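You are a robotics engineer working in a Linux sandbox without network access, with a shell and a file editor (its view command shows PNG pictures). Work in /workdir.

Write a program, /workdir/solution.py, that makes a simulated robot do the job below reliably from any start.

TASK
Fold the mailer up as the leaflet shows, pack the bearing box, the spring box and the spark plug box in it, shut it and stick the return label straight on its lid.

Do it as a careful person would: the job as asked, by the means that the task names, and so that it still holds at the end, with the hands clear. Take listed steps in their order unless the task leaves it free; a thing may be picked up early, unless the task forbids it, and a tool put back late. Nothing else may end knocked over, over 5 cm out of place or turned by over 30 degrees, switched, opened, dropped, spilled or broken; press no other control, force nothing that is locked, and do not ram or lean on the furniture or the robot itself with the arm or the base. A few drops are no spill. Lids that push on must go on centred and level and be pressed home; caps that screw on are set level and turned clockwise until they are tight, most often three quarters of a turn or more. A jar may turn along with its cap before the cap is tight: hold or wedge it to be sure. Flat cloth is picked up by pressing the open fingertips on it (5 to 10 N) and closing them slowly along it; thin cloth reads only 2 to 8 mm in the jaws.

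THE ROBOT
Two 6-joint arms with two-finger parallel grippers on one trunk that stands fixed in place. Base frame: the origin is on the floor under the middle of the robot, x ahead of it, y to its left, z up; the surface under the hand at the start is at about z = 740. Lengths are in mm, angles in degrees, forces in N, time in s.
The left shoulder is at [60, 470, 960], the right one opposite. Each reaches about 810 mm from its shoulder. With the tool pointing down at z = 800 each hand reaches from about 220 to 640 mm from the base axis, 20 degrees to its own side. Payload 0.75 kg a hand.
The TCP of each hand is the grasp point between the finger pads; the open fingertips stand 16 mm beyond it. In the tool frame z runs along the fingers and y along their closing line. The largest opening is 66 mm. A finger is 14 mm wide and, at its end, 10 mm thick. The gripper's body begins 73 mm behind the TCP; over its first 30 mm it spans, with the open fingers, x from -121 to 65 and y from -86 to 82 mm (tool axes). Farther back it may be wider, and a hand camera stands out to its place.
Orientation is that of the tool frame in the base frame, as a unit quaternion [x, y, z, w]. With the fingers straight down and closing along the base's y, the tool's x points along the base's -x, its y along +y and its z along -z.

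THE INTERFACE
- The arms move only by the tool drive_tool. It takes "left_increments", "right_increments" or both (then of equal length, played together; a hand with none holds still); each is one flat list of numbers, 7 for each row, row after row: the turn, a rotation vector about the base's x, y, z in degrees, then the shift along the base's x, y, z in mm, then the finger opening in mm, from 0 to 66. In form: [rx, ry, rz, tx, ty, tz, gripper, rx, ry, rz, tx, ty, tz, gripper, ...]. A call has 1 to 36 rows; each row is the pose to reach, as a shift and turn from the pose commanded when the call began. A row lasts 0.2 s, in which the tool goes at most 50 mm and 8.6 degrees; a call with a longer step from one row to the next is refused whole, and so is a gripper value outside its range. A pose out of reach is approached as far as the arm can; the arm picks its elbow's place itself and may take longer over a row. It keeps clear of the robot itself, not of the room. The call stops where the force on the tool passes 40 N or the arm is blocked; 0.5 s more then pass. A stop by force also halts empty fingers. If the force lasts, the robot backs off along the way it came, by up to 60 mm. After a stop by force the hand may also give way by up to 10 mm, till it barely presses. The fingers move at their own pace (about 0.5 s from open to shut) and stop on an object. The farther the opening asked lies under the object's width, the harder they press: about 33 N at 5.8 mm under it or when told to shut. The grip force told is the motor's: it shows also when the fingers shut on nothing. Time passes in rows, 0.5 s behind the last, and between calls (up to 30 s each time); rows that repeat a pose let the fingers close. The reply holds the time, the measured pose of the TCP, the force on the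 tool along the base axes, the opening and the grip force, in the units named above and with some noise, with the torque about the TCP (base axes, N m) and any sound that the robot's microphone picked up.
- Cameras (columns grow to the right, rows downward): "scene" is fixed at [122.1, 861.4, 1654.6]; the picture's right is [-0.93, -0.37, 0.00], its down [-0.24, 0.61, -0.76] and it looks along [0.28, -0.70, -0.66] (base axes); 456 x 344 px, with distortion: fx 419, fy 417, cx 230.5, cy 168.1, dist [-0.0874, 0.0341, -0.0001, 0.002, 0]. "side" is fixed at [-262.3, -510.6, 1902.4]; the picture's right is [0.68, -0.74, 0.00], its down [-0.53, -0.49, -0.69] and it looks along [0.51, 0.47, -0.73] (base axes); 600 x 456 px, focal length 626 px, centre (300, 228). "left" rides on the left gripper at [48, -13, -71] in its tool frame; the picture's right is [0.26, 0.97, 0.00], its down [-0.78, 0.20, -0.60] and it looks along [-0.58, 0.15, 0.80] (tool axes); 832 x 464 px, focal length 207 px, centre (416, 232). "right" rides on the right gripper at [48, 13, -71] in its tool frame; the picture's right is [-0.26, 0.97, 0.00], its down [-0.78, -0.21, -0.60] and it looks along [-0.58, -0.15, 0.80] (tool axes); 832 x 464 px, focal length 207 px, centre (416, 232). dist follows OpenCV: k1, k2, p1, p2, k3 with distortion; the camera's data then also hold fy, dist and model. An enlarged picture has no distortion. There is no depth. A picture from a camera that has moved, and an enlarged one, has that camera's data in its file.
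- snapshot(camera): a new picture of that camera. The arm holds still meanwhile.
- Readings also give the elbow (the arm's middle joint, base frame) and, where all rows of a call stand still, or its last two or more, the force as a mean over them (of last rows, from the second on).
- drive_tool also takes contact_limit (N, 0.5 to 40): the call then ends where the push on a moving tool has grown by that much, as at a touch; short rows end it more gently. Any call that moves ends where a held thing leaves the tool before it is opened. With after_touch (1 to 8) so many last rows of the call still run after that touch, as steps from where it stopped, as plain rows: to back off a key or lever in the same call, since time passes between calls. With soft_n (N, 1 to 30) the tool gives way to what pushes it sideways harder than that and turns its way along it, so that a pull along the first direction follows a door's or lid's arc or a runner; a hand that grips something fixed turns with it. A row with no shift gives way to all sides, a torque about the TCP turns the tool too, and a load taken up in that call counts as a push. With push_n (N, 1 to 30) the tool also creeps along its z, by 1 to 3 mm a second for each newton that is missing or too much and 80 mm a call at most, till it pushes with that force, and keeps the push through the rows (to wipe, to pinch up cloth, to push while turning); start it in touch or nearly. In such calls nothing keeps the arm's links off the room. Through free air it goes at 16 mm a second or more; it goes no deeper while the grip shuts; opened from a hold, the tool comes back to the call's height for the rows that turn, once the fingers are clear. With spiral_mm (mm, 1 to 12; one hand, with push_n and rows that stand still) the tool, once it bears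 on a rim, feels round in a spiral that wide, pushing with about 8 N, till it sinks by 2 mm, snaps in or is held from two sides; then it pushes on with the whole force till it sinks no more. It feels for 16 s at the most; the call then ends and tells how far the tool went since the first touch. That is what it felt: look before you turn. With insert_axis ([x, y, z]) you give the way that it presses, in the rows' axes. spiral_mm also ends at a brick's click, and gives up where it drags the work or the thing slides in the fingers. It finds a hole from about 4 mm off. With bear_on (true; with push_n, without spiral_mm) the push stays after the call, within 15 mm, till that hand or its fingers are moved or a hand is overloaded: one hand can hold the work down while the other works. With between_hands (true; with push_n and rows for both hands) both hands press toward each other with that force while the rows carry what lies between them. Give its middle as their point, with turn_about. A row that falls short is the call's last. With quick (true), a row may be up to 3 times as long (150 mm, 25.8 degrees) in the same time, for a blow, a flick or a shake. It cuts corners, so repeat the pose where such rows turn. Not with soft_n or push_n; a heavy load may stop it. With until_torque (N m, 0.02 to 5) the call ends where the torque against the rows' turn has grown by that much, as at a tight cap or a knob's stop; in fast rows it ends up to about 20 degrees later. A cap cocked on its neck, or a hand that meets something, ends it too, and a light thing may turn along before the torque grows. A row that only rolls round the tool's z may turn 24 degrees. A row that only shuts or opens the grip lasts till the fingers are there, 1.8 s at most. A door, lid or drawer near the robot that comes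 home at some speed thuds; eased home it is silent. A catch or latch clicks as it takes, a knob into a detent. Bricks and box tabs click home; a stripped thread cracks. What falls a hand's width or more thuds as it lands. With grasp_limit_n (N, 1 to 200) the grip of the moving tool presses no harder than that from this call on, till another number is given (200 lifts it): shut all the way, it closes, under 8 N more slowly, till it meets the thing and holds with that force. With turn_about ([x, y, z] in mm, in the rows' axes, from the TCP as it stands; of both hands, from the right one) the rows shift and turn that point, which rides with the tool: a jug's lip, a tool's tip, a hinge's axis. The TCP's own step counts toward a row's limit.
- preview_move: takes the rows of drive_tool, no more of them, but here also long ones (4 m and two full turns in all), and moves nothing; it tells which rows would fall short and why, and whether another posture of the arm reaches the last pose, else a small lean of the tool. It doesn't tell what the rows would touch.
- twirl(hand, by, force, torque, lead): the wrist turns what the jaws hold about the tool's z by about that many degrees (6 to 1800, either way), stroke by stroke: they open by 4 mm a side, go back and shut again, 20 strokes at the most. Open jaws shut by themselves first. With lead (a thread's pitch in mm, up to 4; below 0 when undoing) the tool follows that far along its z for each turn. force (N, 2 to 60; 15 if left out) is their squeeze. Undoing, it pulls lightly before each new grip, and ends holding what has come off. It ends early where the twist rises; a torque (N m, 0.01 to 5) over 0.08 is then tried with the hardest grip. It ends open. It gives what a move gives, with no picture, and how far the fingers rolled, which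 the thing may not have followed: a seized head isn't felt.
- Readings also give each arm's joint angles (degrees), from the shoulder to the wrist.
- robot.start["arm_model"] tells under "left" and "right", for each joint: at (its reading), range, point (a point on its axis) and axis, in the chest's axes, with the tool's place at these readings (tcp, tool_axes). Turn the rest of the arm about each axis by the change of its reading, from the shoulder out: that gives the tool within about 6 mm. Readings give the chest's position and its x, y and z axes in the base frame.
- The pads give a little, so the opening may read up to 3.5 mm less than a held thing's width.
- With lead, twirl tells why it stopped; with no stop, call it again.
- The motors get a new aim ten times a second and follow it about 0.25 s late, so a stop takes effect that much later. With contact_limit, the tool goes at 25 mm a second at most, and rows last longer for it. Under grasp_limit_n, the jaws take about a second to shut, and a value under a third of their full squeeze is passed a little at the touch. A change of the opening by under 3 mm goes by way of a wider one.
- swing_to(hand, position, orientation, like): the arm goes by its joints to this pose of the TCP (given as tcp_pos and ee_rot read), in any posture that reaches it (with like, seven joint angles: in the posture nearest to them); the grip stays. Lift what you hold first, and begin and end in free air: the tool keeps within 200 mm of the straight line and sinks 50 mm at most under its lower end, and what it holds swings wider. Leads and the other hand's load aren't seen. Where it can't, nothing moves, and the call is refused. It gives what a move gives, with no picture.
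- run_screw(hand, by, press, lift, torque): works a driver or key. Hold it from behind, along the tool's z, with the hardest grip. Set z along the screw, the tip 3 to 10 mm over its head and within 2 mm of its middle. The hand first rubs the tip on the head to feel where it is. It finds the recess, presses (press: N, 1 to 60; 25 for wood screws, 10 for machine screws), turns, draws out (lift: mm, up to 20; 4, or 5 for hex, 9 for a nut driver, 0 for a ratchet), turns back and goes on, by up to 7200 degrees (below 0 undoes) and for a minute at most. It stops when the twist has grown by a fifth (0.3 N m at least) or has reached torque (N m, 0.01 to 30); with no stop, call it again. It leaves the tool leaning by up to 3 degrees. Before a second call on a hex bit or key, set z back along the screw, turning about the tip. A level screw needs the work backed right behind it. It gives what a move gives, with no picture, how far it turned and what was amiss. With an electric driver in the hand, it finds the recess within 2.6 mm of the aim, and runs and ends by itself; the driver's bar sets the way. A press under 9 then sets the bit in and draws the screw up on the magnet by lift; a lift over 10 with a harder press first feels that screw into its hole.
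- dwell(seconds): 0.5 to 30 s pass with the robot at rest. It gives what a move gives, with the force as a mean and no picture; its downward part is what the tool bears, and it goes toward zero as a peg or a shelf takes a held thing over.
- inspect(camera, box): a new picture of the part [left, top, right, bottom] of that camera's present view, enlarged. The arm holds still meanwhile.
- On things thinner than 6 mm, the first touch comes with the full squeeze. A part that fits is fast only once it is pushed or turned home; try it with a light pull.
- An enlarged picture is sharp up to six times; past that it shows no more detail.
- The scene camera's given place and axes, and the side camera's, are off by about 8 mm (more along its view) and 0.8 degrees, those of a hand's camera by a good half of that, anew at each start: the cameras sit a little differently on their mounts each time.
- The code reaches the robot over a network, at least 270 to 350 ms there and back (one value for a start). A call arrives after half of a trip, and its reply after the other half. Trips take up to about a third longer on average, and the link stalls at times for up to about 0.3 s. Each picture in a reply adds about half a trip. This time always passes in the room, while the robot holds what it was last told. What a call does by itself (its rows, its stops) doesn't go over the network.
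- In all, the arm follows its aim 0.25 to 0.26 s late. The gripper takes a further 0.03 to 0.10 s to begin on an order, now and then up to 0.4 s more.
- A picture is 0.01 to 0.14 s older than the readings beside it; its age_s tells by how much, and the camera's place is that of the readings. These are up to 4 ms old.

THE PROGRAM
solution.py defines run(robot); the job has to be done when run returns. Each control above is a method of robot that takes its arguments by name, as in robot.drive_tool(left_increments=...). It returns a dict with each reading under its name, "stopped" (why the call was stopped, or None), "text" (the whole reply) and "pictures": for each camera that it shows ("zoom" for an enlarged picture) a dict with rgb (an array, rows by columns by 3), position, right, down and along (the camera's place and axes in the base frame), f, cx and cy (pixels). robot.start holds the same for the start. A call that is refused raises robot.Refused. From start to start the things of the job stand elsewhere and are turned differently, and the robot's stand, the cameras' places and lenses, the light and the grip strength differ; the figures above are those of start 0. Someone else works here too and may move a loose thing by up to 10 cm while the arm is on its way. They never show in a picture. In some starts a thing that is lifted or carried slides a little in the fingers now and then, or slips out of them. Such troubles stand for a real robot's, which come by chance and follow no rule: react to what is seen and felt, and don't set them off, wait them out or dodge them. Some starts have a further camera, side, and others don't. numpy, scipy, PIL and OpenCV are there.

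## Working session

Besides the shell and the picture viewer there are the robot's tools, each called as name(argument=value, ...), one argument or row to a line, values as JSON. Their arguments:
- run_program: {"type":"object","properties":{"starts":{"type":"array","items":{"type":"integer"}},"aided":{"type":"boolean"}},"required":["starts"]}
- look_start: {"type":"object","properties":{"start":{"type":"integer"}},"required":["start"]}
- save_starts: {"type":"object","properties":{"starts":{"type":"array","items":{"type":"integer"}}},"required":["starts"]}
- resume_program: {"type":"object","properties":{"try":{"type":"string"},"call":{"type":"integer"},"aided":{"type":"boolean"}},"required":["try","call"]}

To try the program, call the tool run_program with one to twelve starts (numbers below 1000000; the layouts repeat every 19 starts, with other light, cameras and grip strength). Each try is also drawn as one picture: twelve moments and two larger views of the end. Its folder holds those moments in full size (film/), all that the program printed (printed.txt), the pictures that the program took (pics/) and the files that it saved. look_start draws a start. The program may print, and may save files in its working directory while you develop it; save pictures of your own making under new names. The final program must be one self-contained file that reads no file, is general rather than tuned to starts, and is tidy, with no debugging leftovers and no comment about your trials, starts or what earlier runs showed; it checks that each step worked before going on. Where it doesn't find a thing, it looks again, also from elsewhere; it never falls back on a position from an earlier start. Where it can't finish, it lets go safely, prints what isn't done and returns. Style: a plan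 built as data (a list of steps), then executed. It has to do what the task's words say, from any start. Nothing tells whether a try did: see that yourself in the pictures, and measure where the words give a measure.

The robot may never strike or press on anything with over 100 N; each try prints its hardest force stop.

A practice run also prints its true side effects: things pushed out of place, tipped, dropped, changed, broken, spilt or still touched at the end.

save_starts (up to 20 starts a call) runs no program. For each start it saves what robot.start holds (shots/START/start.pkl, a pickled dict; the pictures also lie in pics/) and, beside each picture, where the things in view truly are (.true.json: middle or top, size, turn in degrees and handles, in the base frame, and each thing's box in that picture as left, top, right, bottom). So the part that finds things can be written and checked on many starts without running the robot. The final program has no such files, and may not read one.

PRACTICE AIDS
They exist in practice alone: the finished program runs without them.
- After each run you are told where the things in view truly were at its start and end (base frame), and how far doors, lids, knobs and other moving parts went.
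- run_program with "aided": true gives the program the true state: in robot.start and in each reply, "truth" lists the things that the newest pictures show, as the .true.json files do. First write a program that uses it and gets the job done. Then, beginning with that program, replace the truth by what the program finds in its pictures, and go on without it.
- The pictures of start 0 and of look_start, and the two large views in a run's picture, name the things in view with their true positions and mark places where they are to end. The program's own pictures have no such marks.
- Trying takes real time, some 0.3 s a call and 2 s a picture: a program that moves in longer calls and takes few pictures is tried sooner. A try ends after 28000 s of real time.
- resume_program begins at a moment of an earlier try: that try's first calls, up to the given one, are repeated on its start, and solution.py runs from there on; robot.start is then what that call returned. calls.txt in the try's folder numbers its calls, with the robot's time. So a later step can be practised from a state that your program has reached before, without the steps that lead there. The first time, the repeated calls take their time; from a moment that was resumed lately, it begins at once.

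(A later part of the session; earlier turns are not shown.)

```bash
cd /workdir; cat s/g_job.py s/c_watch.py
```

```text
# ---------------------------------------------------------------- the plan

class Step:
    """what: in words; action, details: the method and its arguments; hold: how the mailer is held meanwhile;
    bends: the angles that it should leave hinges at; least: the angles that show it is done;
    slack: how much less will do after two tries; locks: those hinges then stay as they are; tries: how often to try.
    """

    def __init__(self, what, action, *details, hold=None, bends=None, least=None, slack=0, locks=False, tries=4):
        self.what, self.action, self.details, self.hold = what, action, details, hold
        self.bends, self.least, self.slack, self.locks, self.tries = bends or {}, least or {}, slack, locks, tries


def ear_steps(hand):
    hold, front, back = (OTHER[hand], 'clamp'), f'{hand} front ear', f'{hand} back ear'
    return [Step(f'fold the {front} in', Job.fold_ear, hand, 'front', hold=hold, bends={front: 91}, least={front: 68}),
            Step(f'fold the {back} in', Job.fold_ear, hand, 'back', hold=hold, bends={back: 93, front: 86, 'back': 75},
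                 least={back: 68}),
            Step(f'set the {front} square again', Job.fold_ear, hand, 'front', 104, 1, hold=hold, bends={front: 91},
                 least={front: 85}, slack=8)]


def side_steps(hand):
    hold, outer, inner = (OTHER[hand], 'clamp'), f'{hand} outer', f'{hand} inner'
    square = dict.fromkeys([outer, inner, f'{hand} front ear', f'{hand} back ear'], 90)
    return [Step('stand the back wall upright', Job.nudge_back_wall, hand, hold=hold, bends={'back': 87},
                 least={'back': 83}, slack=5),
            Step(f'lift the {hand} side flap', Job.nick, hand, SIDE_FLAP[hand], 4, 52, hold=hold, bends={inner: 8}, least={inner: 3.5}),
            Step(f'raise the {hand} side', Job.raise_side, hand, hold=hold, bends={outer: 48, inner: 14}, least={outer: 32}),
            Step(f'roll the {hand} side over and lock it', Job.roll_side, hand, hold=hold, bends=square,
                 least={outer: 82, inner: 80}, locks=True)]


def make_plan():
    by_right, by_left = ('right', 'press', (0, -6), (14, 0), (-1, 0, 0)), ('left', 'press', (15, 15), (-16, 4), (1, 0, 0))
    by_flap, by_wall = ('right', 'press', (214, 0), (9, 0), (-1, 0, 0)), ('right', 'steady')
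    return [
        Step('look round', Job.survey),
        *(Step(f'move the {name} out of the way', Job.make_room, name) for name in BOXES),
        Step('lay the blank square', Job.slide, 'back', tries=10),
        Step('lift the lid end', Job.nick, 'left', LID_FLAP, 3.8, 40, hold=by_right, bends={'back': 5}, least={'back': 2}),
        Step('raise the back wall', Job.lift, 'left', LID_FLAP, 68, 12, 2.2, 12, hold=by_right,
             bends={'back': 30, 'lid': 0}, least={'back': 24}),
        Step('turn the blank', Job.slide, 'front', tries=6),
        Step('lift the front edge', Job.nick, 'right', FRONT_FLAP, 2.7, 36, hold=by_left, bends={'front': 9}, least={'front': 5}),
        Step('raise the front wall', Job.lift, 'right', FRONT_FLAP, 100, 9, 2.5, 0.5, hold=by_left,
             bends={'front': 53}, least={'front': 32}),
        Step('fold the back wall up', Job.set_back_wall, hold=by_flap,
             bends={'back': 87, 'lid': 0, 'left back ear': -12, 'right back ear': -12}, least={'back': 84}, slack=6),
        Step('fold the front wall up', Job.set_front_wall, hold=by_flap,
             bends={'front': 87, 'left front ear': -9, 'right front ear': -9}, least={'front': 74}),
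        Step('lay the tray square', Job.carry, 'ears', hold=('right', 'clamp')),
        *ear_steps('right'),
        Step('bring the tray to the middle', Job.carry, 'tray', hold=('left', 'clamp')),
        *ear_steps('left'), *side_steps('left'), *side_steps('right'),
        *(Step(f'pack the {name}', Job.pack, name) for name in BOXES),
        Step('fold the right wing in', Job.fold_wing, 'right', hold=('left', 'clamp', 32, 12),
             bends={'right wing': 92, 'lid': 2}, least={'right wing': 78}),
        Step('fold the left wing in', Job.fold_wing, 'left', hold=('right', 'clamp', 28, 8),
             bends={'left wing': 92, 'lid': 2}, least={'left wing': 78}),
        Step('crease the tuck', Job.crease_tuck, hold=by_wall, bends={'tuck': 50, 'lid': 3}, least={'tuck': 32}),
        Step('shut the lid', Job.shut, hold=by_wall, bends={'lid': 92, 'tuck': 90}, least={'lid': 84}),
        Step('stick the label on', Job.stick_label),
        Step('press the label down', Job.press_label, tries=2),
    ]


class Job(Labelling):
    """Carries out the steps: each is checked, and tried again if it has not worked."""

    def reached(self, step):
        done = all(self.angles[hinge] >= least - step.slack * (self.tries > 1) for hinge, least in step.least.items())
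        if done and step.locks:
            self.locked.update(step.bends)
        return done

    def withdraw(self, hand):
        """Back a hand away from whatever it touches."""
        p, R = self.m.arms[hand].tips()
        grip = min(66, max(self.m.opening(hand), 0) + 12)
        for way in (-R[:, 2] * 80 + Z * 10, Z * 80, -R[:, 2] * 30):
            try:
                return self.go(WORLD, **{hand: [Key(grip=grip, rows=3), Key(p + way, rows=6)]})
            except Failed:
                pass

    def stand_back(self):
        """Set down a box, and take the hands off the mailer."""
        if 'left' in self.loads:
            self.put_back()
        for hand in self.free_hands():
            if self.m.arms[hand].tips()[0][2] < TABLE + 200:
                self.withdraw(hand)
        self.let_go()

    def attempt(self, step, after_trouble):
        if after_trouble:
            self.stand_back()
        if self.errors and step.action is not Job.survey:
            if after_trouble:
                self.look(step.bends, step.bends)
            if step.least and self.reached(step):
                return True
            self.secure(step.hold)
        step.action(self, *step.details)
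        if step.least:
            self.look(step.bends, step.least)
        return self.reached(step)

    def perform(self, step):
        trouble = None
        for self.tries in range(step.tries):
            try:
                if self.attempt(step, bool(trouble)):
                    return
                trouble = None
            except (Failed, self.m.robot.Refused) as why:
                trouble = why
                print(f'{step.what}: {why}')
        raise Failed(trouble or 'it does not stay')

    def finish(self):
        for _ in range(3):
            try:
                self.stand_back()
                return self.go(WORLD, **{hand: [gaze(hand, 400, 330, 420, 180, (480, 250))] for hand in self.free_hands()})
            except (Failed, self.m.robot.Refused) as why:
                print(f'clear the hands: {why}')


def run(robot):
    job, plan = Job(Motion(robot)), make_plan()
    for i, step in enumerate(plan):
        try:
            job.perform(step)
        except Failed as why:
            print(f'Could not {step.what}: {why}.', 'Not done:', *(f'- {rest.what}' for rest in plan[i:]), sep='\n')
            break
    else:
        print('The mailer is folded, packed, shut and labelled.')
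    job.finish()


# ---------------------------------------------------------------- keeping track of things

BOXES = {'bearing box': (54, 54, 19), 'spring box': (75, 46, 18), 'spark plug box': (88, 24, 22)}
LABEL, FEEDER_TOP = rectangle(70, 80), 75.0
FEEDER = [block((-61, 61), (-19, 103), (-FEEDER_TOP, 0)), block((-35, 35), (-41, 0), (-FEEDER_TOP, 0))]
LEAFLET = np.vstack([block((-215, 215), (-3, 195), [0]), block((-215, 215), [132], [268])])
FAR_EYES = [(340, 260, 360, -90), (500, 300, 260, -40), (420, 290, 280, 165), (510, 270, 260, 70)]
NEAR_EYES = [(265, 30, 290, -95), (250, 30, 285, 136), (290, 135, 320, 20), (260, 75, 305, -40)]


def box_body(name):
    length, width, height = BOXES[name]
    return block((-length / 2, length / 2), (-width / 2, width / 2), (0, height))


def gaze(hand, x, y, height, roll, target=(375, 0)):
    """Put the camera here and point it at a spot on the table; y counts toward the hand's own side."""
    out = -SIDE[hand]
    eye = vec(x, out * y, TABLE + height)
    R = aim(eye - (target[0], out * target[1], TABLE), polar(out * roll)) @ turn(Y * 14)
    return Key(eye - R @ vec(48, -out * 13, -87), R, 66, swing=True)


class Watching:
    """What is known of the things on the table, and how it is brought up to date.

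    Poses on the mailer are in its frame: x to its right, y toward the lid, z up from the table.
    """

    def __init__(self, motion):
        self.m, self.errors = motion, None
        self.mailer = self.label = self.leaflet = None
        self.angles, self.boxes, self.views = dict.fromkeys(HINGES, 0.0), {}, []
        self.held, self.fresh, self.locked, self.loads, self.tries = None, False, {}, {}, 0

    def go(self, frame=None, carrying=False, **keys):
        self.fresh = False
        self.m.go(frame or self.mailer, keys, carrying)

    def where(self, hand):
        p, R = self.m.arms[hand].tips()
        return self.mailer.into(p), self.mailer.R.T @ R

    def shoot(self, *hands):
        self.m.wait(0.5)
        shots = [Shot(self.m, hand) for hand in hands]
        return [shot.corrected(self.errors[shot.hand]) for shot in shots] if self.errors else shots

    def shoot_from(self, **eyes):
        self.go(WORLD, **{hand: [gaze(hand, *eye)] for hand, eye in eyes.items()})
        return self.shoot(*eyes)

    def overview(self):
        """Both cameras high over their halves of the table; from elsewhere at each new try."""
        eye = 400 + self.tries % 2 * 50, 330 - self.tries % 3 * 50, 420, 180, (480, 250)
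        return self.shoot_from(left=eye, right=eye)

    def survey(self):
        """Look at the flat blank from all round, which also shows the errors of the arms' readings; find the rest."""
        self.errors = None
        for hand in HANDS:
            self.m.settle(hand)
        shots = self.overview()
        for left, right in [*zip(FAR_EYES, NEAR_EYES), *zip(NEAR_EYES[::-1], FAR_EYES[::-1]), (FAR_EYES[0],) * 2]:
            shots += self.shoot_from(left=left, right=right)
        self.mailer, self.errors = calibrate(shots)
        for hand, arm in self.m.arms.items():
            arm.offset = np.radians(self.errors[hand][:6])
            self.m.settle(hand)
        views = [shot.corrected(self.errors[shot.hand]) for shot in shots]
        self.leaflet, score = search(views, 'paper', TABLE, [rectangle(420, 16) + Y * 8], [rectangle(480, 40) - Y * 4],
                                     ((520, 900), (-250, 350)), range(-112, -67, 2))
        if score < 0.4:
            raise Failed('the leaflet is not to be seen')
        self.find_label(views)
        for name in BOXES:
            self.find_box(name, views)

    def find_label(self, views):
        place, score = search(views, 'paper', TABLE + FEEDER_TOP, [LABEL], [grown(LABEL, 20)],
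                              ((230, 760), (-600, -150)), range(-156, -22, 4))
        if score < 0.35:
            raise Failed('the label is not to be seen')
        self.label = measure(views, 'paper', LABEL, place.moved(z=FEEDER_TOP))[0]

    def find_box(self, name, views):
        length, width, height = BOXES[name]
        outline = rectangle(length, width)
        place, score = search(views, name, TABLE + height * 0.8, [outline], [grown(outline, 20)],
                              ((170, 850), (-450, 700)), range(0, 180, 6))
        if score < 0.3:
            raise Failed(f'the {name} is not to be seen')
        self.boxes[name], seen = measure(views, name, box_body(name), place)
        return seen

    def room(self, hand, p, R, opening=0, others=()):
        """How far a hand with its fingertips at p is from the limits of its joints and from what stands about."""
        reach = leeway(inverse(hand, p - R[:, 2] * TIP, R))
        about = [self.leaflet.out(LEAFLET), *map(self.label.out, FEEDER), PLATFORM + (10, 0, 10), *others]
        return reach if reach < 0 else min(reach, distance(p + gripper_points(opening) @ R.T, about))

    def parked(self, hand, aslant=False):
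        """Clear of the mailer, with the camera on it from the side or from a front corner."""
        s, square = SIDE[hand], turn(Z * (-90 - self.mailer.yaw))
        p, tilt, camera = ((195, -130, 275), (23, -25), -40) if aslant else ((215, -55, 245), (24, -8), 11)
        return Key(square @ (vec(p) * (s, 1, 1)), square @ aim(lean(*tilt) * (s, 1, 1), polar(camera) * (s, 1, 1)), 66, swing=True)

    def free_hands(self):
        return [hand for hand in HANDS if hand not in self.loads and not (self.held and self.held[0] == hand)]

    def look(self, bends=None, doubtful=()):
        """Park the free hands and see where the mailer is and how it is folded; see `follow`."""
        hands, self.views = self.free_hands(), []
        for aslant in (False, True):
            self.go(**{hand: [self.parked(hand, aslant)] for hand in hands})
            self.views += self.shoot(*hands)
            if (aslant or not bends and len(hands) > 1) and self.track(bends or {}, doubtful):
                self.fresh = True
                return
        raise Failed('the mailer is not clearly seen')

    def track(self, bends, doubtful):
        shape, seen = follow(self.views, Shape(self.mailer, self.angles), bends, doubtful)
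        if seen > 0.55:
            self.mailer, self.angles = shape.place, {**shape.angles, **self.locked}
        return seen > 0.55
```

```bash
cd /workdir; cat s/f_label.py s/x_dev.py; for d in runs/073_*; do echo "#### $d"; sed -n '/^== 35/,$p' $d/log.txt | grep -E "label|FAILED|look" | sed -e 's/lo=90 li=90 lfe=90 lbe=90//' | cut -c1-150; done
```

```text
# ---------------------------------------------------------------- the label

LID_TOP, JAW_SLOPE, HOVER = 65.0, 21.0, 45.0


class Labelling(Shutting):
    """Poses on the label are in its frame: y from the free end, which is gripped, toward the end on the feeder."""

    label_grip = None

    def label_key(self, shift=(0, 0, 0), grip=0, back=0, **how):
        askew, camera = self.label_grip
        body = polar(askew - 90, JAW_SLOPE)
        return Key(vec(min(askew * 0.4, 16), -27, 0) + shift + body * back, aim(body, polar(askew) * camera), grip, **how)

    def label_spot(self):
        return self.mailer.moved(20, z=LID_TOP)

    def label_room(self, grip):
        """How much room the right arm has to peel and lay the label with this grip."""
        self.label_grip, room = grip, [15]
        keys = [self.label_key(Z * 30, back=60), self.label_key(), self.label_key(Z * 90)]
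        for place in self.label, self.label_spot().moved(z=10):
            p, R = place.out(keys[0].p), place.R @ keys[0].R
            room += [max((self.m.arms['right'].ease(place, keys, q) for q in postures('right', p - R[:, 2] * TIP, R)), default=-1)]
            room += [distance(place.out(key.p) + gripper_points(26) @ R.T, [PLATFORM]) - 10 for key in keys]
        return min(room) - abs(grip[0] - 30) / 20 - (grip[1] > 0)

    def sight_label(self, views, place, body=LABEL, slack=25):
        """Shift and turn of the label from this place, or None if the pictures do not show it there."""
        x, y, z = place.out(body).mean(0)
        rough, score = search(views, 'paper', z, [body], [grown(body, 15)], ((x - slack, x + slack), (y - slack, y + slack)),
                              place.yaw + np.arange(-slack, slack + 1, 3), 2)
        found, seen = measure(views, 'paper', body, rough.moved(z=place.origin[2] - TABLE))
        return vec(*place.into(found.origin)[:2], wrap(found.yaw - place.yaw)) if score > 0.3 and seen > 0.3 else None

    def from_above(self):
        x, y, _ = self.label_spot().origin
        return self.shoot_from(left=(x, y, LID_TOP + 235, -90, (x, y)))

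    def peel_label(self):
        self.find_label(self.overview()[1:])
        self.label_grip = max(itertools.product(range(0, 76, 5), (-1, 1)), key=self.label_room)
        key = self.label_key
        self.go(self.label, right=[key((0, 0, 30), 66, 60, swing=True)])
        miss = self.sight_label(self.shoot('right'), self.label)
        if miss is None or abs(miss).max() > 12:
            raise Failed('the label is not where it was')
        self.go(self.label, right=[key((0, 0, 0), 26, 30), key((0, -3, 0), 26, rows=4), key(rows=5), key(rows=2)])
        self.go(self.label, True, right=[key((0, 0, 8), rows=3), key((0, 3, 25), rows=5), key((0, 8, 50), rows=6), key((0, 5, 90), rows=6)])
        self.loads['right'] = 'label'

    def aim_label(self):
        """Hold the label over the lid and see how it sits in the jaws; tells the frame that will put it on its spot."""
        key, spot = self.label_key, self.label_spot()
        pivot, axis = key().p, polar(self.label_grip[0])
        hanging = (LABEL - pivot) @ turn(-axis * JAW_SLOPE).T + pivot
        self.go(spot, True, right=[key((0, 0, 90), swing=True), key((0, 0, HOVER))])
        aimed = spot
        for _ in range(3):
            miss = self.sight_label(self.from_above(), spot.moved(z=HOVER), hanging, 40)
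            if miss is None:
                del self.loads['right']
                raise Failed('the label is not between the jaws')
            if abs(miss[:2]).max() < 4 and abs(miss[2]) < 1.3:
                break
            aimed = aimed.moved(yaw=-miss[2]).moved(*-miss[:2])
            self.go(aimed, True, right=[key((0, 0, HOVER), rows=4)])
        return aimed

    def lay_label(self):
        """The right hand lowers the label; the left pins its far end while the right slips off."""
        key, spot, aimed = self.label_key, self.label_spot(), self.aim_label()
        self.go(spot, True, left=[Key((-60, 10, 70), aim(lean(-30, 0), -X), 0, swing=True)])
        self.go(aimed, True, right=[key((0, 3, 28), rows=3), key((0, 1, 12), rows=6)])
        self.go(spot, left=[Key((0, 22, 20)), Key((0, 22, 2), rows=3), Key(push=-Z * 15, rows=5)])
        self.go(aimed, right=[key((0, 1, 16), 10, rows=3), key((0, 1, 16), 10, 10, rows=5), key((0, 1, 8), 10, 32, rows=6),
                              key((0, 1, 8), 10, 70, rows=6), key((0, 0, 80), 10, 70)])
        self.go(spot, left=[Key(rows=3), Key((0, 22, 15)), Key((-60, 10, 60))])
        self.label_on_lid()
        del self.loads['right']

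    def stick_label(self):
        if self.sight_label(self.views, self.label_spot()) is None or self.loads:
            if not self.loads:
                self.peel_label()
            self.lay_label()

    def label_on_lid(self):
        miss = self.sight_label(self.from_above(), self.label_spot())
        if miss is None:
            raise Failed('the label is not on the lid')
        return miss

    def press_label(self):
        """Dab the label down all over, press the lid home once more, and see that the label lies straight."""
        R, keys = aim(lean(-15, 0), -X), []
        for y, x in [*itertools.product((30, 15, 0, -15, -30), (0, -24, 24)), (-44, -20)]:
            keys += [Key((x, y, 14), R), Key((x, y, 2), rows=2), Key(push=-Z * 7, rows=2), Key(push=-Z * 7, rows=1), Key((x, y, 14), rows=2)]
        self.go(self.label_spot().moved(*self.label_on_lid()), left=[Key((0, 30, 60), R, 0, swing=True), *keys, Key((-30, 0, 70))])
        askew = self.label_on_lid()[2]
        if abs(askew) > 5:
            raise Failed(f'the label lies {abs(askew):.0f} degrees askew')

# ---- dev harness
import pickle, sys, os, glob
np.set_printoptions(precision=1, suppress=True, linewidth=200)
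TN={'front wall':'front','back wall':'back','lid':'lid','tuck flap':'tuck'}
for _h in HANDS: TN.update({f'{_h} {a}':f'{_h} {b}' for a,b in (('outer wall','outer'),('wall top','top'),('inner wall','inner'),('front ear','front ear'),('back ear','back ear'),('lid wing','wing'))})
def true_angles(T): return {TN[t['name'][7:]]:t['now'] for t in T if 'now' in t and t['name'][7:] in TN}
def tied(A):
    A=dict(A)
    for h in HANDS:
        t,i=A.pop(h+' top',None),A.pop(h+' inner',None)
        if t is not None and i is not None: A[h+' inner']=(t+i)/2
    return A
def short(A): return ' '.join(f"{''.join(w[0] for w in n.split()) if ' ' in n else n}={a:.0f}" for n,a in A.items() if abs(a)>=1.5)
def true_pose(T,angles):
    m=T.get('mailer'); src,dst=([(0,0)],[m['centre'][:2]]) if m else ([],[]); pl=fold_up(angles)
    for t in T.values():
        n=TN.get(t['name'][7:])
        if n and n.split()[-1] in('outer','inner','top','front','back','lid'):
            R,tt=pl[n]; o=PANELS[n][3]; c=(o.min(0)+o.max(0))/2
            if n.endswith('inner'): c[0]=np.sign(c[0])*204.3
            src.append((R@c+tt)[:2]); dst.append(t['centre'][:2])
    if len(src)<3: return None
    a,b=np.array(src)@[1,1j],np.array(dst)@[1,1j]; z=((b-b.mean())*np.conj(a-a.mean())).sum(); z/=abs(z); o=b.mean()-z*a.mean()
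    return Frame(o.real,o.imag,np.degrees(np.angle(z)))
def f3(F): return np.r_[F.origin[:2],F.yaw]
def log(*a):
    with open('log.txt','a') as f: print(*a,file=f)
class Spy:
    "the robot, recording"
    def __init__(s,r): s.r=r; s.Refused=r.Refused; s.start=r.start; s.T={}; s.new={}; s.n=0; s.pics=[]; s.all={}; os.makedirs('v',exist_ok=True)
    def __getattr__(s,n):
        def f(**k):
            r=getattr(s.r,n)(**k)
            if n in('snapshot','inspect'):
                T={t['name']:t for t in r.get('truth',[])}; s.T.update(T); s.new.update(T); s.all[s.n]=T; p=dict(r['pictures'][k['camera'] if n=='snapshot' else 'zoom']); p['png']=cv2.imencode('.png',p.pop('rgb')[:,:,::-1])[1]
                pickle.dump(dict(pic=p,hand=k['camera'],truth=T,reply=s.last,step=s.job.i,errors=s.job.errors),open(f'v/{s.n:03d}.pkl','wb')); s.pics.append(s.n); s.n+=1
            else:
                s.last={a:b for a,b in r.items() if a not in('pictures','arm_model','truth')}
                x=[l for l in r['text'].split('\n') if l and not l.startswith(('left_','right_','chest','time','stops so')) and 'joints allow' not in l and 'of its own' not in l]
                if x: log(f"      t{r['time']:.0f}",*x)
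            return r
        return f
KEEP=('errors','mailer','label','leaflet','angles','boxes','held','bias','label_grip','A','locked','loads')
class DevJob(Job):
    i=-1; bias=None; label_grip=None; A={}
    def go(s,frame=None,carrying=False,**keys):
        try: Job.go(s,frame,carrying,**keys)
        finally:
            F=frame or s.mailer
            if s.i>0: log(f"        t{s.m.reply['time']:.0f}",*[f"{h[0]}{F.into(s.m.measured(h)[0]).round().astype(int).tolist()} e{(F.R.T@(s.m.measured(h)[0]-s.m.arms[h].tips()[0])).round().astype(int).tolist()}".replace(', ',',')+(f" g{s.m.opening(h):.0f}" if s.m.opening(h)>1 else '')+f" F{np.linalg.norm(s.m.reply[h+'_force']):.0f}" for h in keys])
    def sight_label(s,views,place,*a):
        r=Job.sight_label(s,views,place,*a); t=s.m.robot.new.get('return label'); log('    label',s.m.robot.n-1,r,*([t['centre'],t.get('yaw'),t.get('tilt'),'place',f3(place)] if t else [])); return r
    def look(s,*a): s.m.robot.pics=[]; return Job.look(s,*a)
    def shoot(s,*h): s.m.robot.new={}; return Job.shoot(s,*h)
    def true(s):
        T={}
        for n in s.m.robot.pics[-4:]: T.update(s.m.robot.all[n])
        s.A=true_angles(T.values()); P=true_pose(T,{**s.angles,**s.A}); s.A=tied(s.A)
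        if P and s.bias is None: s.bias=f3(s.mailer)-f3(P); s.bias[2]=wrap(s.bias[2])
        return P and Frame(*(f3(P)+s.bias))
    def track(s,bends,doubtful):
        before=(f3(s.mailer),dict(s.angles)); ok=Job.track(s,bends,doubtful); P=s.true(); m=s.m.robot.new.get('mailer',{})
        with open('looks.pkl','ab') as f: pickle.dump(dict(step=s.i,pics=s.m.robot.pics,bends=bends,doubtful=list(doubtful),before=before,pose=P and f3(P),angles=dict(s.A),got=(f3(s.mailer),dict(s.angles)),held=s.held,tilt=m.get('tilt')),f)
        e=f3(s.mailer)-f3(P or s.mailer); e[2]=wrap(e[2]); E={n:s.angles[n]-a for n,a in s.A.items()}; bad={n:d for n,d in E.items() if abs(d)>10}
        log(f"    look{s.m.robot.pics}",'' if ok else 'UNSEEN',f3(s.mailer),short(s.angles),f"TILT {m['tilt']}" if m.get('tilt') else '','ERR',e,short({n:d for n,d in E.items() if abs(d)>3}))
        if P and (bad or not ok or abs(e).max()>4):
            print('TRACK',s.i,s.m.robot.pics,ok,e,short(bad))
            if TRUTH: s.mailer=P; s.angles={**s.angles,**bends,**s.A}; return True
        return ok
    def probe(s,tag='',only='',print=print):
        r=s.m.robot.snapshot(camera='scene'); A=true_angles(r['truth'])
        print(tag,' '.join(f"{''.join(w[0] for w in n.split())}={a:.1f}" for n,a in sorted(A.items()) if any(w in n for w in only.split(','))),*[f"{h[0]}{s.mailer.into(s.m.measured(h)[0])} g{s.m.opening(h):.1f} F{s.mailer.R.T@s.m.reply[h+'_force']}" for h in s.free_hands()],*[l for l in s.m.reply['text'].split('\n') if 'heard' in l]); return A
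    def find_box(s,name,views):
        r=Job.find_box(s,name,views); t=s.m.robot.new.get(name); F=s.boxes[name]
        log('    box',s.m.robot.pics[-2:],name,f3(F),round(r,2),*([(F.origin[:2]-t['centre'][:2]).round(),round(wrap(F.yaw-t['yaw'],90)),'z',t['foot_top_z'],'tilt',t['tilt']] if t else [])); return r
def dev(st):
    if st.action is not Job.survey: st.action=getattr(DevJob,st.action.__name__)
    return st
_cal=calibrate
def calibrate(shots):
    global align; _al=align
    def align(*a): r=_al(*a); log('hits',(r[2]*100).astype(int)); return r
    try: return _cal(shots)
    finally: align=_al
def run(robot):
    sp=Spy(robot); sp.last={a:b for a,b in robot.start.items() if a not in('pictures','arm_model','truth')}; j=sp.job=DevJob(Motion(sp)); plan=make_plan()
    if FROM>=0:
        S=pickle.load(open(f'/workdir/runs/{RESUME[:3]}_{os.getcwd().split("_")[-1]}/state{FROM}.pkl','rb')); sp.last=S['last']
        for k,v in S['job'].items(): setattr(j,k,Frame(*v[1:]) if type(v)==tuple and v[0]=='F' else v)
        j.boxes={n:Frame(*v) for n,v in j.boxes.items()}
        for h in HANDS: j.m.arms[h].__dict__.update(S['arms'][h])
    if 'experiment' in globals(): j.i=FROM; return experiment(j,plan)
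    for j.i,st in list(enumerate(plan))[max(FROM,0):TO]:
        d={k:getattr(j,k) for k in KEEP}; d['boxes']={n:f3(F) for n,F in d['boxes'].items()}
        pickle.dump(dict(time=j.m.reply['time'],last=sp.last,job={k:('F',*f3(v),v.origin[2]) if isinstance(v,Frame) else v for k,v in d.items()},arms={h:a.__dict__ for h,a in j.m.arms.items()}),open(f'state{j.i}.pkl','wb'))
        log(f"== {j.i} t{j.m.reply['time']:.0f}",st.what)
        try:
            j.perform(dev(st))
            if j.i==0: j.true(); log('survey',j.bias,j.errors,f3(j.leaflet),f3(j.label))
        except Failed as e: print('FAILED',j.i,st.what,e,'|',short(j.angles)); log('FAILED',e); break
        if j.tries: print(j.i,st.what,'tries',j.tries+1)
    else:
        print('END',short(j.angles))
    j.finish()
    for cam in ('side','scene'):
        if cam in robot.start['pictures'] or FROM>=0:
            try: sp.snapshot(camera=cam)
            except robot.Refused: pass
#### runs/073_start38
== 35 t1669 stick the label on
    look[140, 141]  [364.9  20.7 -90.1] front=88 back=94 lid=91 tuck=86  lw=93 ro=90 ri=90 rfe=90 rbe=90 rw=94  ERR [-0.4 -0.8  0.3] rw=-4
    label 141 None [554.0, -312.0, 815.0] -120.0 0 place [364.8   0.7 -90.1]
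    label 144 [-0.2  0.6  0.3] [554.0, -312.0, 815.0] -120.0 0 place [ 547.9 -309.6 -119.8]
    label 145 [ 2.1  2.4 -1. ] [373.0, -4.0, 834.0] -90.0 30 place [364.8   0.7 -90.1]
    label 146 [ 3.5  4.7 -3.4] [376.0, -3.0, 804.0] -94.0 2 place [364.8   0.7 -90.1]
== 36 t1758 press the label down
    look[147, 148]  [364.8  20.4 -90.2] front=87 back=94 lid=90 tuck=87  lw=93 ro=90 ri=90 rfe=90 rbe=90 rw=94  ERR [-0.4 -0.9  0.1] rw=-4
    label 149 [ 3.1  4.9 -3.3] [376.0, -3.0, 804.0] -94.0 2 place [364.8   0.4 -90.2]
    label 150 [ 3.5  5.2 -3.5] [377.0, -4.0, 804.0] -94.0 2 place [364.8   0.4 -90.2]
#### runs/073_start41
== 35 t1728 stick the label on
    look[147, 148]  [370.2  71.9 -91.5] front=89 back=92 lid=93 tuck=86  lw=91 ro=90 ri=90 rfe=90 rbe=90 rw=95  ERR [-1.2  0.   0.2] 
    label 148 None [402.0, -305.0, 815.0] -61.0 0 place [369.7  51.9 -91.5]
    label 151 [-0.4  1.1  0.5] [402.0, -305.0, 815.0] -61.0 0 place [ 401.5 -302.1  -61.1]
    label 152 [-1.4 -4.6  2.4] [365.0, 49.0, 836.0] -87.0 30 place [369.7  51.9 -91.5]
    label 153 [ 0.7  0.4 -0.6] [370.0, 46.0, 834.0] -89.0 31 place [369.7  51.9 -91.5]
    label 154 [3.9 4.7 0.2] [375.0, 45.0, 804.0] -91.0 2 place [369.7  51.9 -91.5]
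== 36 t1825 press the label down
    look[155, 156]  [371.3  71.1 -91.5] front=89 back=92 lid=93 tuck=85  lw=91 ro=90 ri=90 rfe=90 rbe=90 rw=95  ERR [-0.5 -0.2  0.4] 
    label 157 [3.2 3.7 0. ] [375.0, 45.0, 804.0] -91.0 2 place [370.8  51.1 -91.5]
    label 158 [2.6 3.6 0.1] [374.0, 46.0, 804.0] -91.0 2 place [370.8  51.1 -91.5]
#### runs/073_start43
== 35 t1803 stick the label on
    look[150, 151]  [373.7  21.9 -92.3] front=91 back=90 lid=94 tuck=89  lw=93 ro=90 ri=90 rfe=90 rbe=90 rw=98  ERR [ 0.2 -1.1 -0. ] 
    label 151 None [440.0, -383.0, 815.0] -73.0 0 place [372.9   2.  -92.3]
    label 154 [-1.5  0.7  0.6] [440.0, -383.0, 815.0] -73.0 0 place [ 439.7 -377.1  -72.3]
    label 155 [ 1.1 -2.2  2.2] [373.0, -5.0, 834.0] -88.0 31 place [372.9   2.  -92.3]
    label 156 [ 1.4  2.5 -0.3] [377.0, -5.0, 833.0] -91.0 31 place [372.9   2.  -92.3]
    label 157 [ 0.7  3.2 -2.5] [379.0, -3.0, 804.0] -95.0 2 place [372.9   2.  -92.3]
== 36 t1896 press the label down
    look[158, 159]  [374.   21.7 -92.5] front=91 back=90 lid=94 tuck=89  lw=93 ro=90 ri=90 rfe=90 rbe=90 rw=98  ERR [ 0.4 -1.3 -0.3] 
    label 160 [ 0.3  2.6 -2.4] [379.0, -3.0, 804.0] -95.0 2 place [373.2   1.8 -92.5]
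    label 161 [-1.2  2.4 -2.4] [379.0, -1.0, 804.0] -95.0 2 place [373.2   1.8 -92.5]
#### runs/073_start44
== 35 t1666 stick the label on
    look[140, 141]  [370.3  83.5 -91.9] front=90 back=91 lid=92 tuck=85  lw=92 ro=90 ri=90 rfe=90 rbe=90 rw=96  ERR [-0.4  0.1  0.1] rw=-3
    label 141 None [469.0, -239.0, 815.0] -91.0 0 place [369.6  63.5 -91.9]
    label 144 [-0.4  0.2  0.1] [469.0, -239.0, 815.0] -91.0 0 place [ 467.3 -236.2  -91. ]
    label 145 [2.  1.7 0. ] [373.0, 57.0, 836.0] -91.0 31 place [369.6  63.5 -91.9]
    label 146 [ 2.9  3.9 -3.4] [376.0, 58.0, 804.0] -95.0 2 place [369.6  63.5 -91.9]
== 36 t1757 press the label down
    look[147, 148]  [370.1  83.1 -91.9] front=91 back=91 lid=93 tuck=85  lw=92 ro=90 ri=90 rfe=90 rbe=90 rw=96  ERR [-0.7 -0.2  0.1] rw=-3
    label 149 [ 2.5  3.8 -3.4] [376.0, 58.0, 804.0] -95.0 2 place [369.4  63.1 -91.9]
    label 150 [ 1.7  3.4 -3.4] [375.0, 59.0, 804.0] -95.0 2 place [369.4  63.1 -91.9]
#### runs/073_start46
#### runs/073_start47
== 35 t1625 stick the label on
    look[138, 139]  [362.8  19.6 -90.3] front=88 back=91 lid=93 tuck=85  lw=92 ro=90 ri=90 rfe=90 rbe=90 rw=97  ERR [-0.9  0.4  0.3] 
    label 139 None [451.0, -361.0, 815.0] -86.0 0 place [362.7  -0.4 -90.3]
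    label 142 [-1.3  1.5  0.6] [451.0, -361.0, 815.0] -86.0 0 place [ 454.9 -358.   -85.5]
    label 143 [ 1.3 -2.4  2.4] [357.0, -5.0, 836.0] -86.0 30 place [362.7  -0.4 -90.3]
    label 144 [ 1.8 -0.1 -0.4] [360.0, -5.0, 833.0] -88.0 31 place [362.7  -0.4 -90.3]
    label 145 [ 1.   2.3 -2.9] [362.0, -2.0, 804.0] -93.0 2 place [362.7  -0.4 -90.3]
== 36 t1718 press the label down
    look[146, 147]  [362.8  19.3 -90.2] front=88 back=91 lid=93 tuck=84  lw=92 ro=90 ri=90 rfe=90 rbe=90 rw=97  ERR [-1.2  0.3  0.1] 
    label 148 [ 0.6  2.2 -3. ] [362.0, -2.0, 804.0] -93.0 2 place [362.7  -0.7 -90.2]
    label 149 [ 3.3  4.  -2.8] [364.0, -5.0, 804.0] -93.0 2 place [362.7  -0.7 -90.2]
#### runs/073_start50
== 35 t1732 stick the label on
    look[147, 148]  [365.7  18.  -91.3] front=88 back=92 lid=93 tuck=86  lw=92 ro=90 ri=90 rfe=90 rbe=90 rw=92  ERR [-0.3 -0.4  0.1] 
    label 148 None [517.0, -401.0, 815.0] -120.0 0 place [365.2  -2.  -91.3]
    label 151 [ 0.   0.2 -0.1] [517.0, -401.0, 815.0] -120.0 0 place [ 526.2 -394.4 -119.3]
    label 152 [0.7 0.9 1.3] [360.0, -9.0, 836.0] -88.0 31 place [365.2  -2.  -91.3]
    label 153 [0.9 1.2 0.3] [360.0, -9.0, 834.0] -90.0 31 place [365.2  -2.  -91.3]
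    label 154 [ 0.8  2.3 -2.9] [362.0, -7.0, 804.0] -95.0 2 place [365.2  -2.  -91.3]
== 36 t1827 press the label down
    look[155, 156]  [365.5  17.9 -91.3] front=89 back=91 lid=93 tuck=86  lw=93 ro=90 ri=90 rfe=90 rbe=90 rw=92  ERR [-0.3 -0.2  0. ] 
    label 157 [ 1.   2.3 -2.9] [362.0, -7.0, 804.0] -95.0 2 place [365.   -2.1 -91.3]
    label 158 [ 3.1  4.1 -3. ] [363.0, -9.0, 804.0] -95.0 2 place [365.   -2.1 -91.3]
#### runs/073_start52
== 35 t1835 stick the label on
    look[154, 155]  [368.5  25.2 -92.2] front=90 back=91 lid=94 tuck=85  lw=95 ro=90 ri=90 rfe=90 rbe=90 rw=98  ERR [0.3 0.2 0. ] 
    label 155 None [590.0, -357.0, 815.0] -81.0 0 place [367.7   5.2 -92.2]
    label 158 [0.6 0.1 0.2] [590.0, -357.0, 815.0] -81.0 0 place [ 595.  -359.3  -81.7]
    label 159 [ 1.7 -3.6  1.6] [358.0, 5.0, 836.0] -88.0 31 place [367.7   5.2 -92.2]
    label 160 [1.1 1.8 0.1] [363.0, 5.0, 833.0] -89.0 31 place [367.7   5.2 -92.2]
    label 161 [-0.6  2.7 -2.4] [364.0, 9.0, 804.0] -94.0 2 place [367.7   5.2 -92.2]
== 36 t1931 press the label down
    look[162, 163]  [368.4  24.9 -92.1] front=91 back=90 lid=94 tuck=85  lw=95 ro=90 ri=90 rfe=90 rbe=90 rw=98  ERR [ 0.2 -0.1 -0.1] 
    label 164 [-0.7  2.8 -2.5] [364.0, 9.0, 804.0] -94.0 2 place [367.7   5.  -92.1]
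    label 165 [-1.3  2.8 -2.6] [364.0, 9.0, 804.0] -94.0 2 place [367.7   5.  -92.1]
#### runs/073_start53
== 35 t1747 stick the label on
    look[149, 150]  [365.5  21.8 -92.8] front=91 back=90 lid=94 tuck=84  lw=90 ro=90 ri=90 rfe=90 rbe=90 rw=96  ERR [-0.4 -0.9 -0.1] 
    label 150 None [596.0, -289.0, 815.0] -100.0 0 place [364.5   1.8 -92.8]
    label 153 [-1.8  1.7  0.1] [596.0, -289.0, 815.0] -100.0 0 place [ 596.5 -286.   -99.8]
    label 154 [ 1.1 -0.4  0.6] [364.0, -2.0, 838.0] -90.0 30 place [364.5   1.8 -92.8]
    label 155 [ 3.   3.6 -1.2] [367.0, -2.0, 804.0] -94.0 1 place [364.5   1.8 -92.8]
== 36 t1835 press the label down
    look[156, 157]  [365.5  21.9 -92.8] front=92 back=89 lid=95 tuck=84  lw=90 ro=90 ri=90 rfe=90 rbe=90 rw=96  ERR [-0.6 -0.9 -0.2] 
    label 158 [ 3.3  3.7 -1.3] [367.0, -2.0, 804.0] -94.0 1 place [364.5   1.9 -92.8]
    label 159 [ 3.6  4.9 -1.2] [369.0, -3.0, 804.0] -94.0 2 place [364.5   1.9 -92.8]
#### runs/073_start54
== 35 t1777 stick the label on
    look[152, 153]  [368.6  20.8 -92. ] front=90 back=88 lid=96 tuck=81  lw=92 ro=90 ri=90 rfe=90 rbe=90 rw=95  ERR [-0.9 -0.8 -0.2] 
    label 153 None [480.0, -356.0, 815.0] -91.0 0 place [367.8   0.8 -92. ]
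    label 156 [-0.6 -0.2  0.4] [480.0, -356.0, 815.0] -91.0 0 place [ 476.4 -354.5  -90.5]
    label 157 [-2.3 -1.5  2.1] [372.0, -1.0, 836.0] -88.0 30 place [367.8   0.8 -92. ]
    label 158 [ 2.8 -0.2 -0.1] [372.0, -6.0, 833.0] -90.0 32 place [367.8   0.8 -92. ]
    label 159 [ 2.4  3.  -2.2] [376.0, -3.0, 804.0] -94.0 2 place [367.8   0.8 -92. ]
== 36 t1870 press the label down
    look[160, 161]  [368.8  20.6 -92.1] front=90 back=88 lid=96 tuck=81  lw=92 ro=90 ri=90 rfe=90 rbe=90 rw=95  ERR [-0.7 -0.8 -0.3] 
    label 162 [ 2.4  2.8 -2.2] [376.0, -3.0, 804.0] -94.0 2 place [368.1   0.6 -92.1]
    label 163 [ 2.6  4.8 -2.2] [378.0, -3.0, 804.0] -94.0 2 place [368.1   0.6 -92.1]
#### runs/073_start55
== 35 t1575 stick the label on
    look[134, 135]  [364.3  24.3 -91.5] front=90 back=89 lid=95 tuck=83  lw=91 ro=90 ri=90 rfe=90 rbe=90 rw=96  ERR [-0.7 -0.2  0.1] 
    label 135 None [576.0, -278.0, 815.0] -108.0 0 place [363.8   4.4 -91.5]
    label 138 [-0.8  0.1  0.1] [576.0, -278.0, 815.0] -108.0 0 place [ 579.7 -272.4 -107.1]
    label 139 [2.9 0.2 1.4] [361.0, -2.0, 836.0] -89.0 31 place [363.8   4.4 -91.5]
    label 140 [ 1.1  0.7 -0.4] [361.0, -1.0, 834.0] -90.0 31 place [363.8   4.4 -91.5]
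    label 141 [ 2.5  3.8 -1.8] [364.0, 0.0, 804.0] -94.0 2 place [363.8   4.4 -91.5]
== 36 t1668 press the label down
    look[142, 143]  [364.2  24.4 -91.4] front=89 back=88 lid=96 tuck=81  lw=91 ro=90 ri=90 rfe=90 rbe=90 rw=96  ERR [-0.9  0.2  0.1] 
    label 144 [ 2.6  3.7 -1.9] [364.0, 0.0, 804.0] -94.0 2 place [363.7   4.4 -91.4]
    label 145 [ 2.9  5.6 -1.8] [366.0, 0.0, 804.0] -94.0 2 place [363.7   4.4 -91.4]
#### runs/073_start56
== 35 t1695 stick the label on
    look[145, 146]  [365.1  19.2 -92.6] front=90 back=91 lid=93 tuck=84  lw=93 ro=90 ri=90 rfe=90 rbe=90 rw=95  ERR [-0.5 -0.9 -0.1] 
    label 146 None [314.0, -453.0, 815.0] -83.0 0 place [364.2  -0.7 -92.6]
    label 149 [ 0.2 -0.4  0.3] [314.0, -453.0, 815.0] -83.0 0 place [ 320.4 -451.2  -83.1]
    label 150 [-1.4 -5.5  2.7] [355.0, -1.0, 836.0] -89.0 30 place [364.2  -0.7 -92.6]
    label 151 [ 1.5  2.6 -0.2] [363.0, -5.0, 834.0] -91.0 31 place [364.2  -0.7 -92.6]
    label 152 [ 2.2  5.3 -2.8] [366.0, -4.0, 804.0] -95.0 2 place [364.2  -0.7 -92.6]
== 36 t1789 press the label down
    look[153, 154]  [365.6  18.8 -92.7] front=90 back=91 lid=93 tuck=84  lw=93 ro=90 ri=90 rfe=90 rbe=90 rw=95  ERR [-0.5 -0.8 -0.1] 
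    label 155 [ 2.1  4.8 -2.7] [366.0, -4.0, 804.0] -95.0 2 place [364.6  -1.2 -92.7]
    label 156 [ 2.2  5.  -2.7] [366.0, -4.0, 804.0] -95.0 2 place [364.6  -1.2 -92.7]
```

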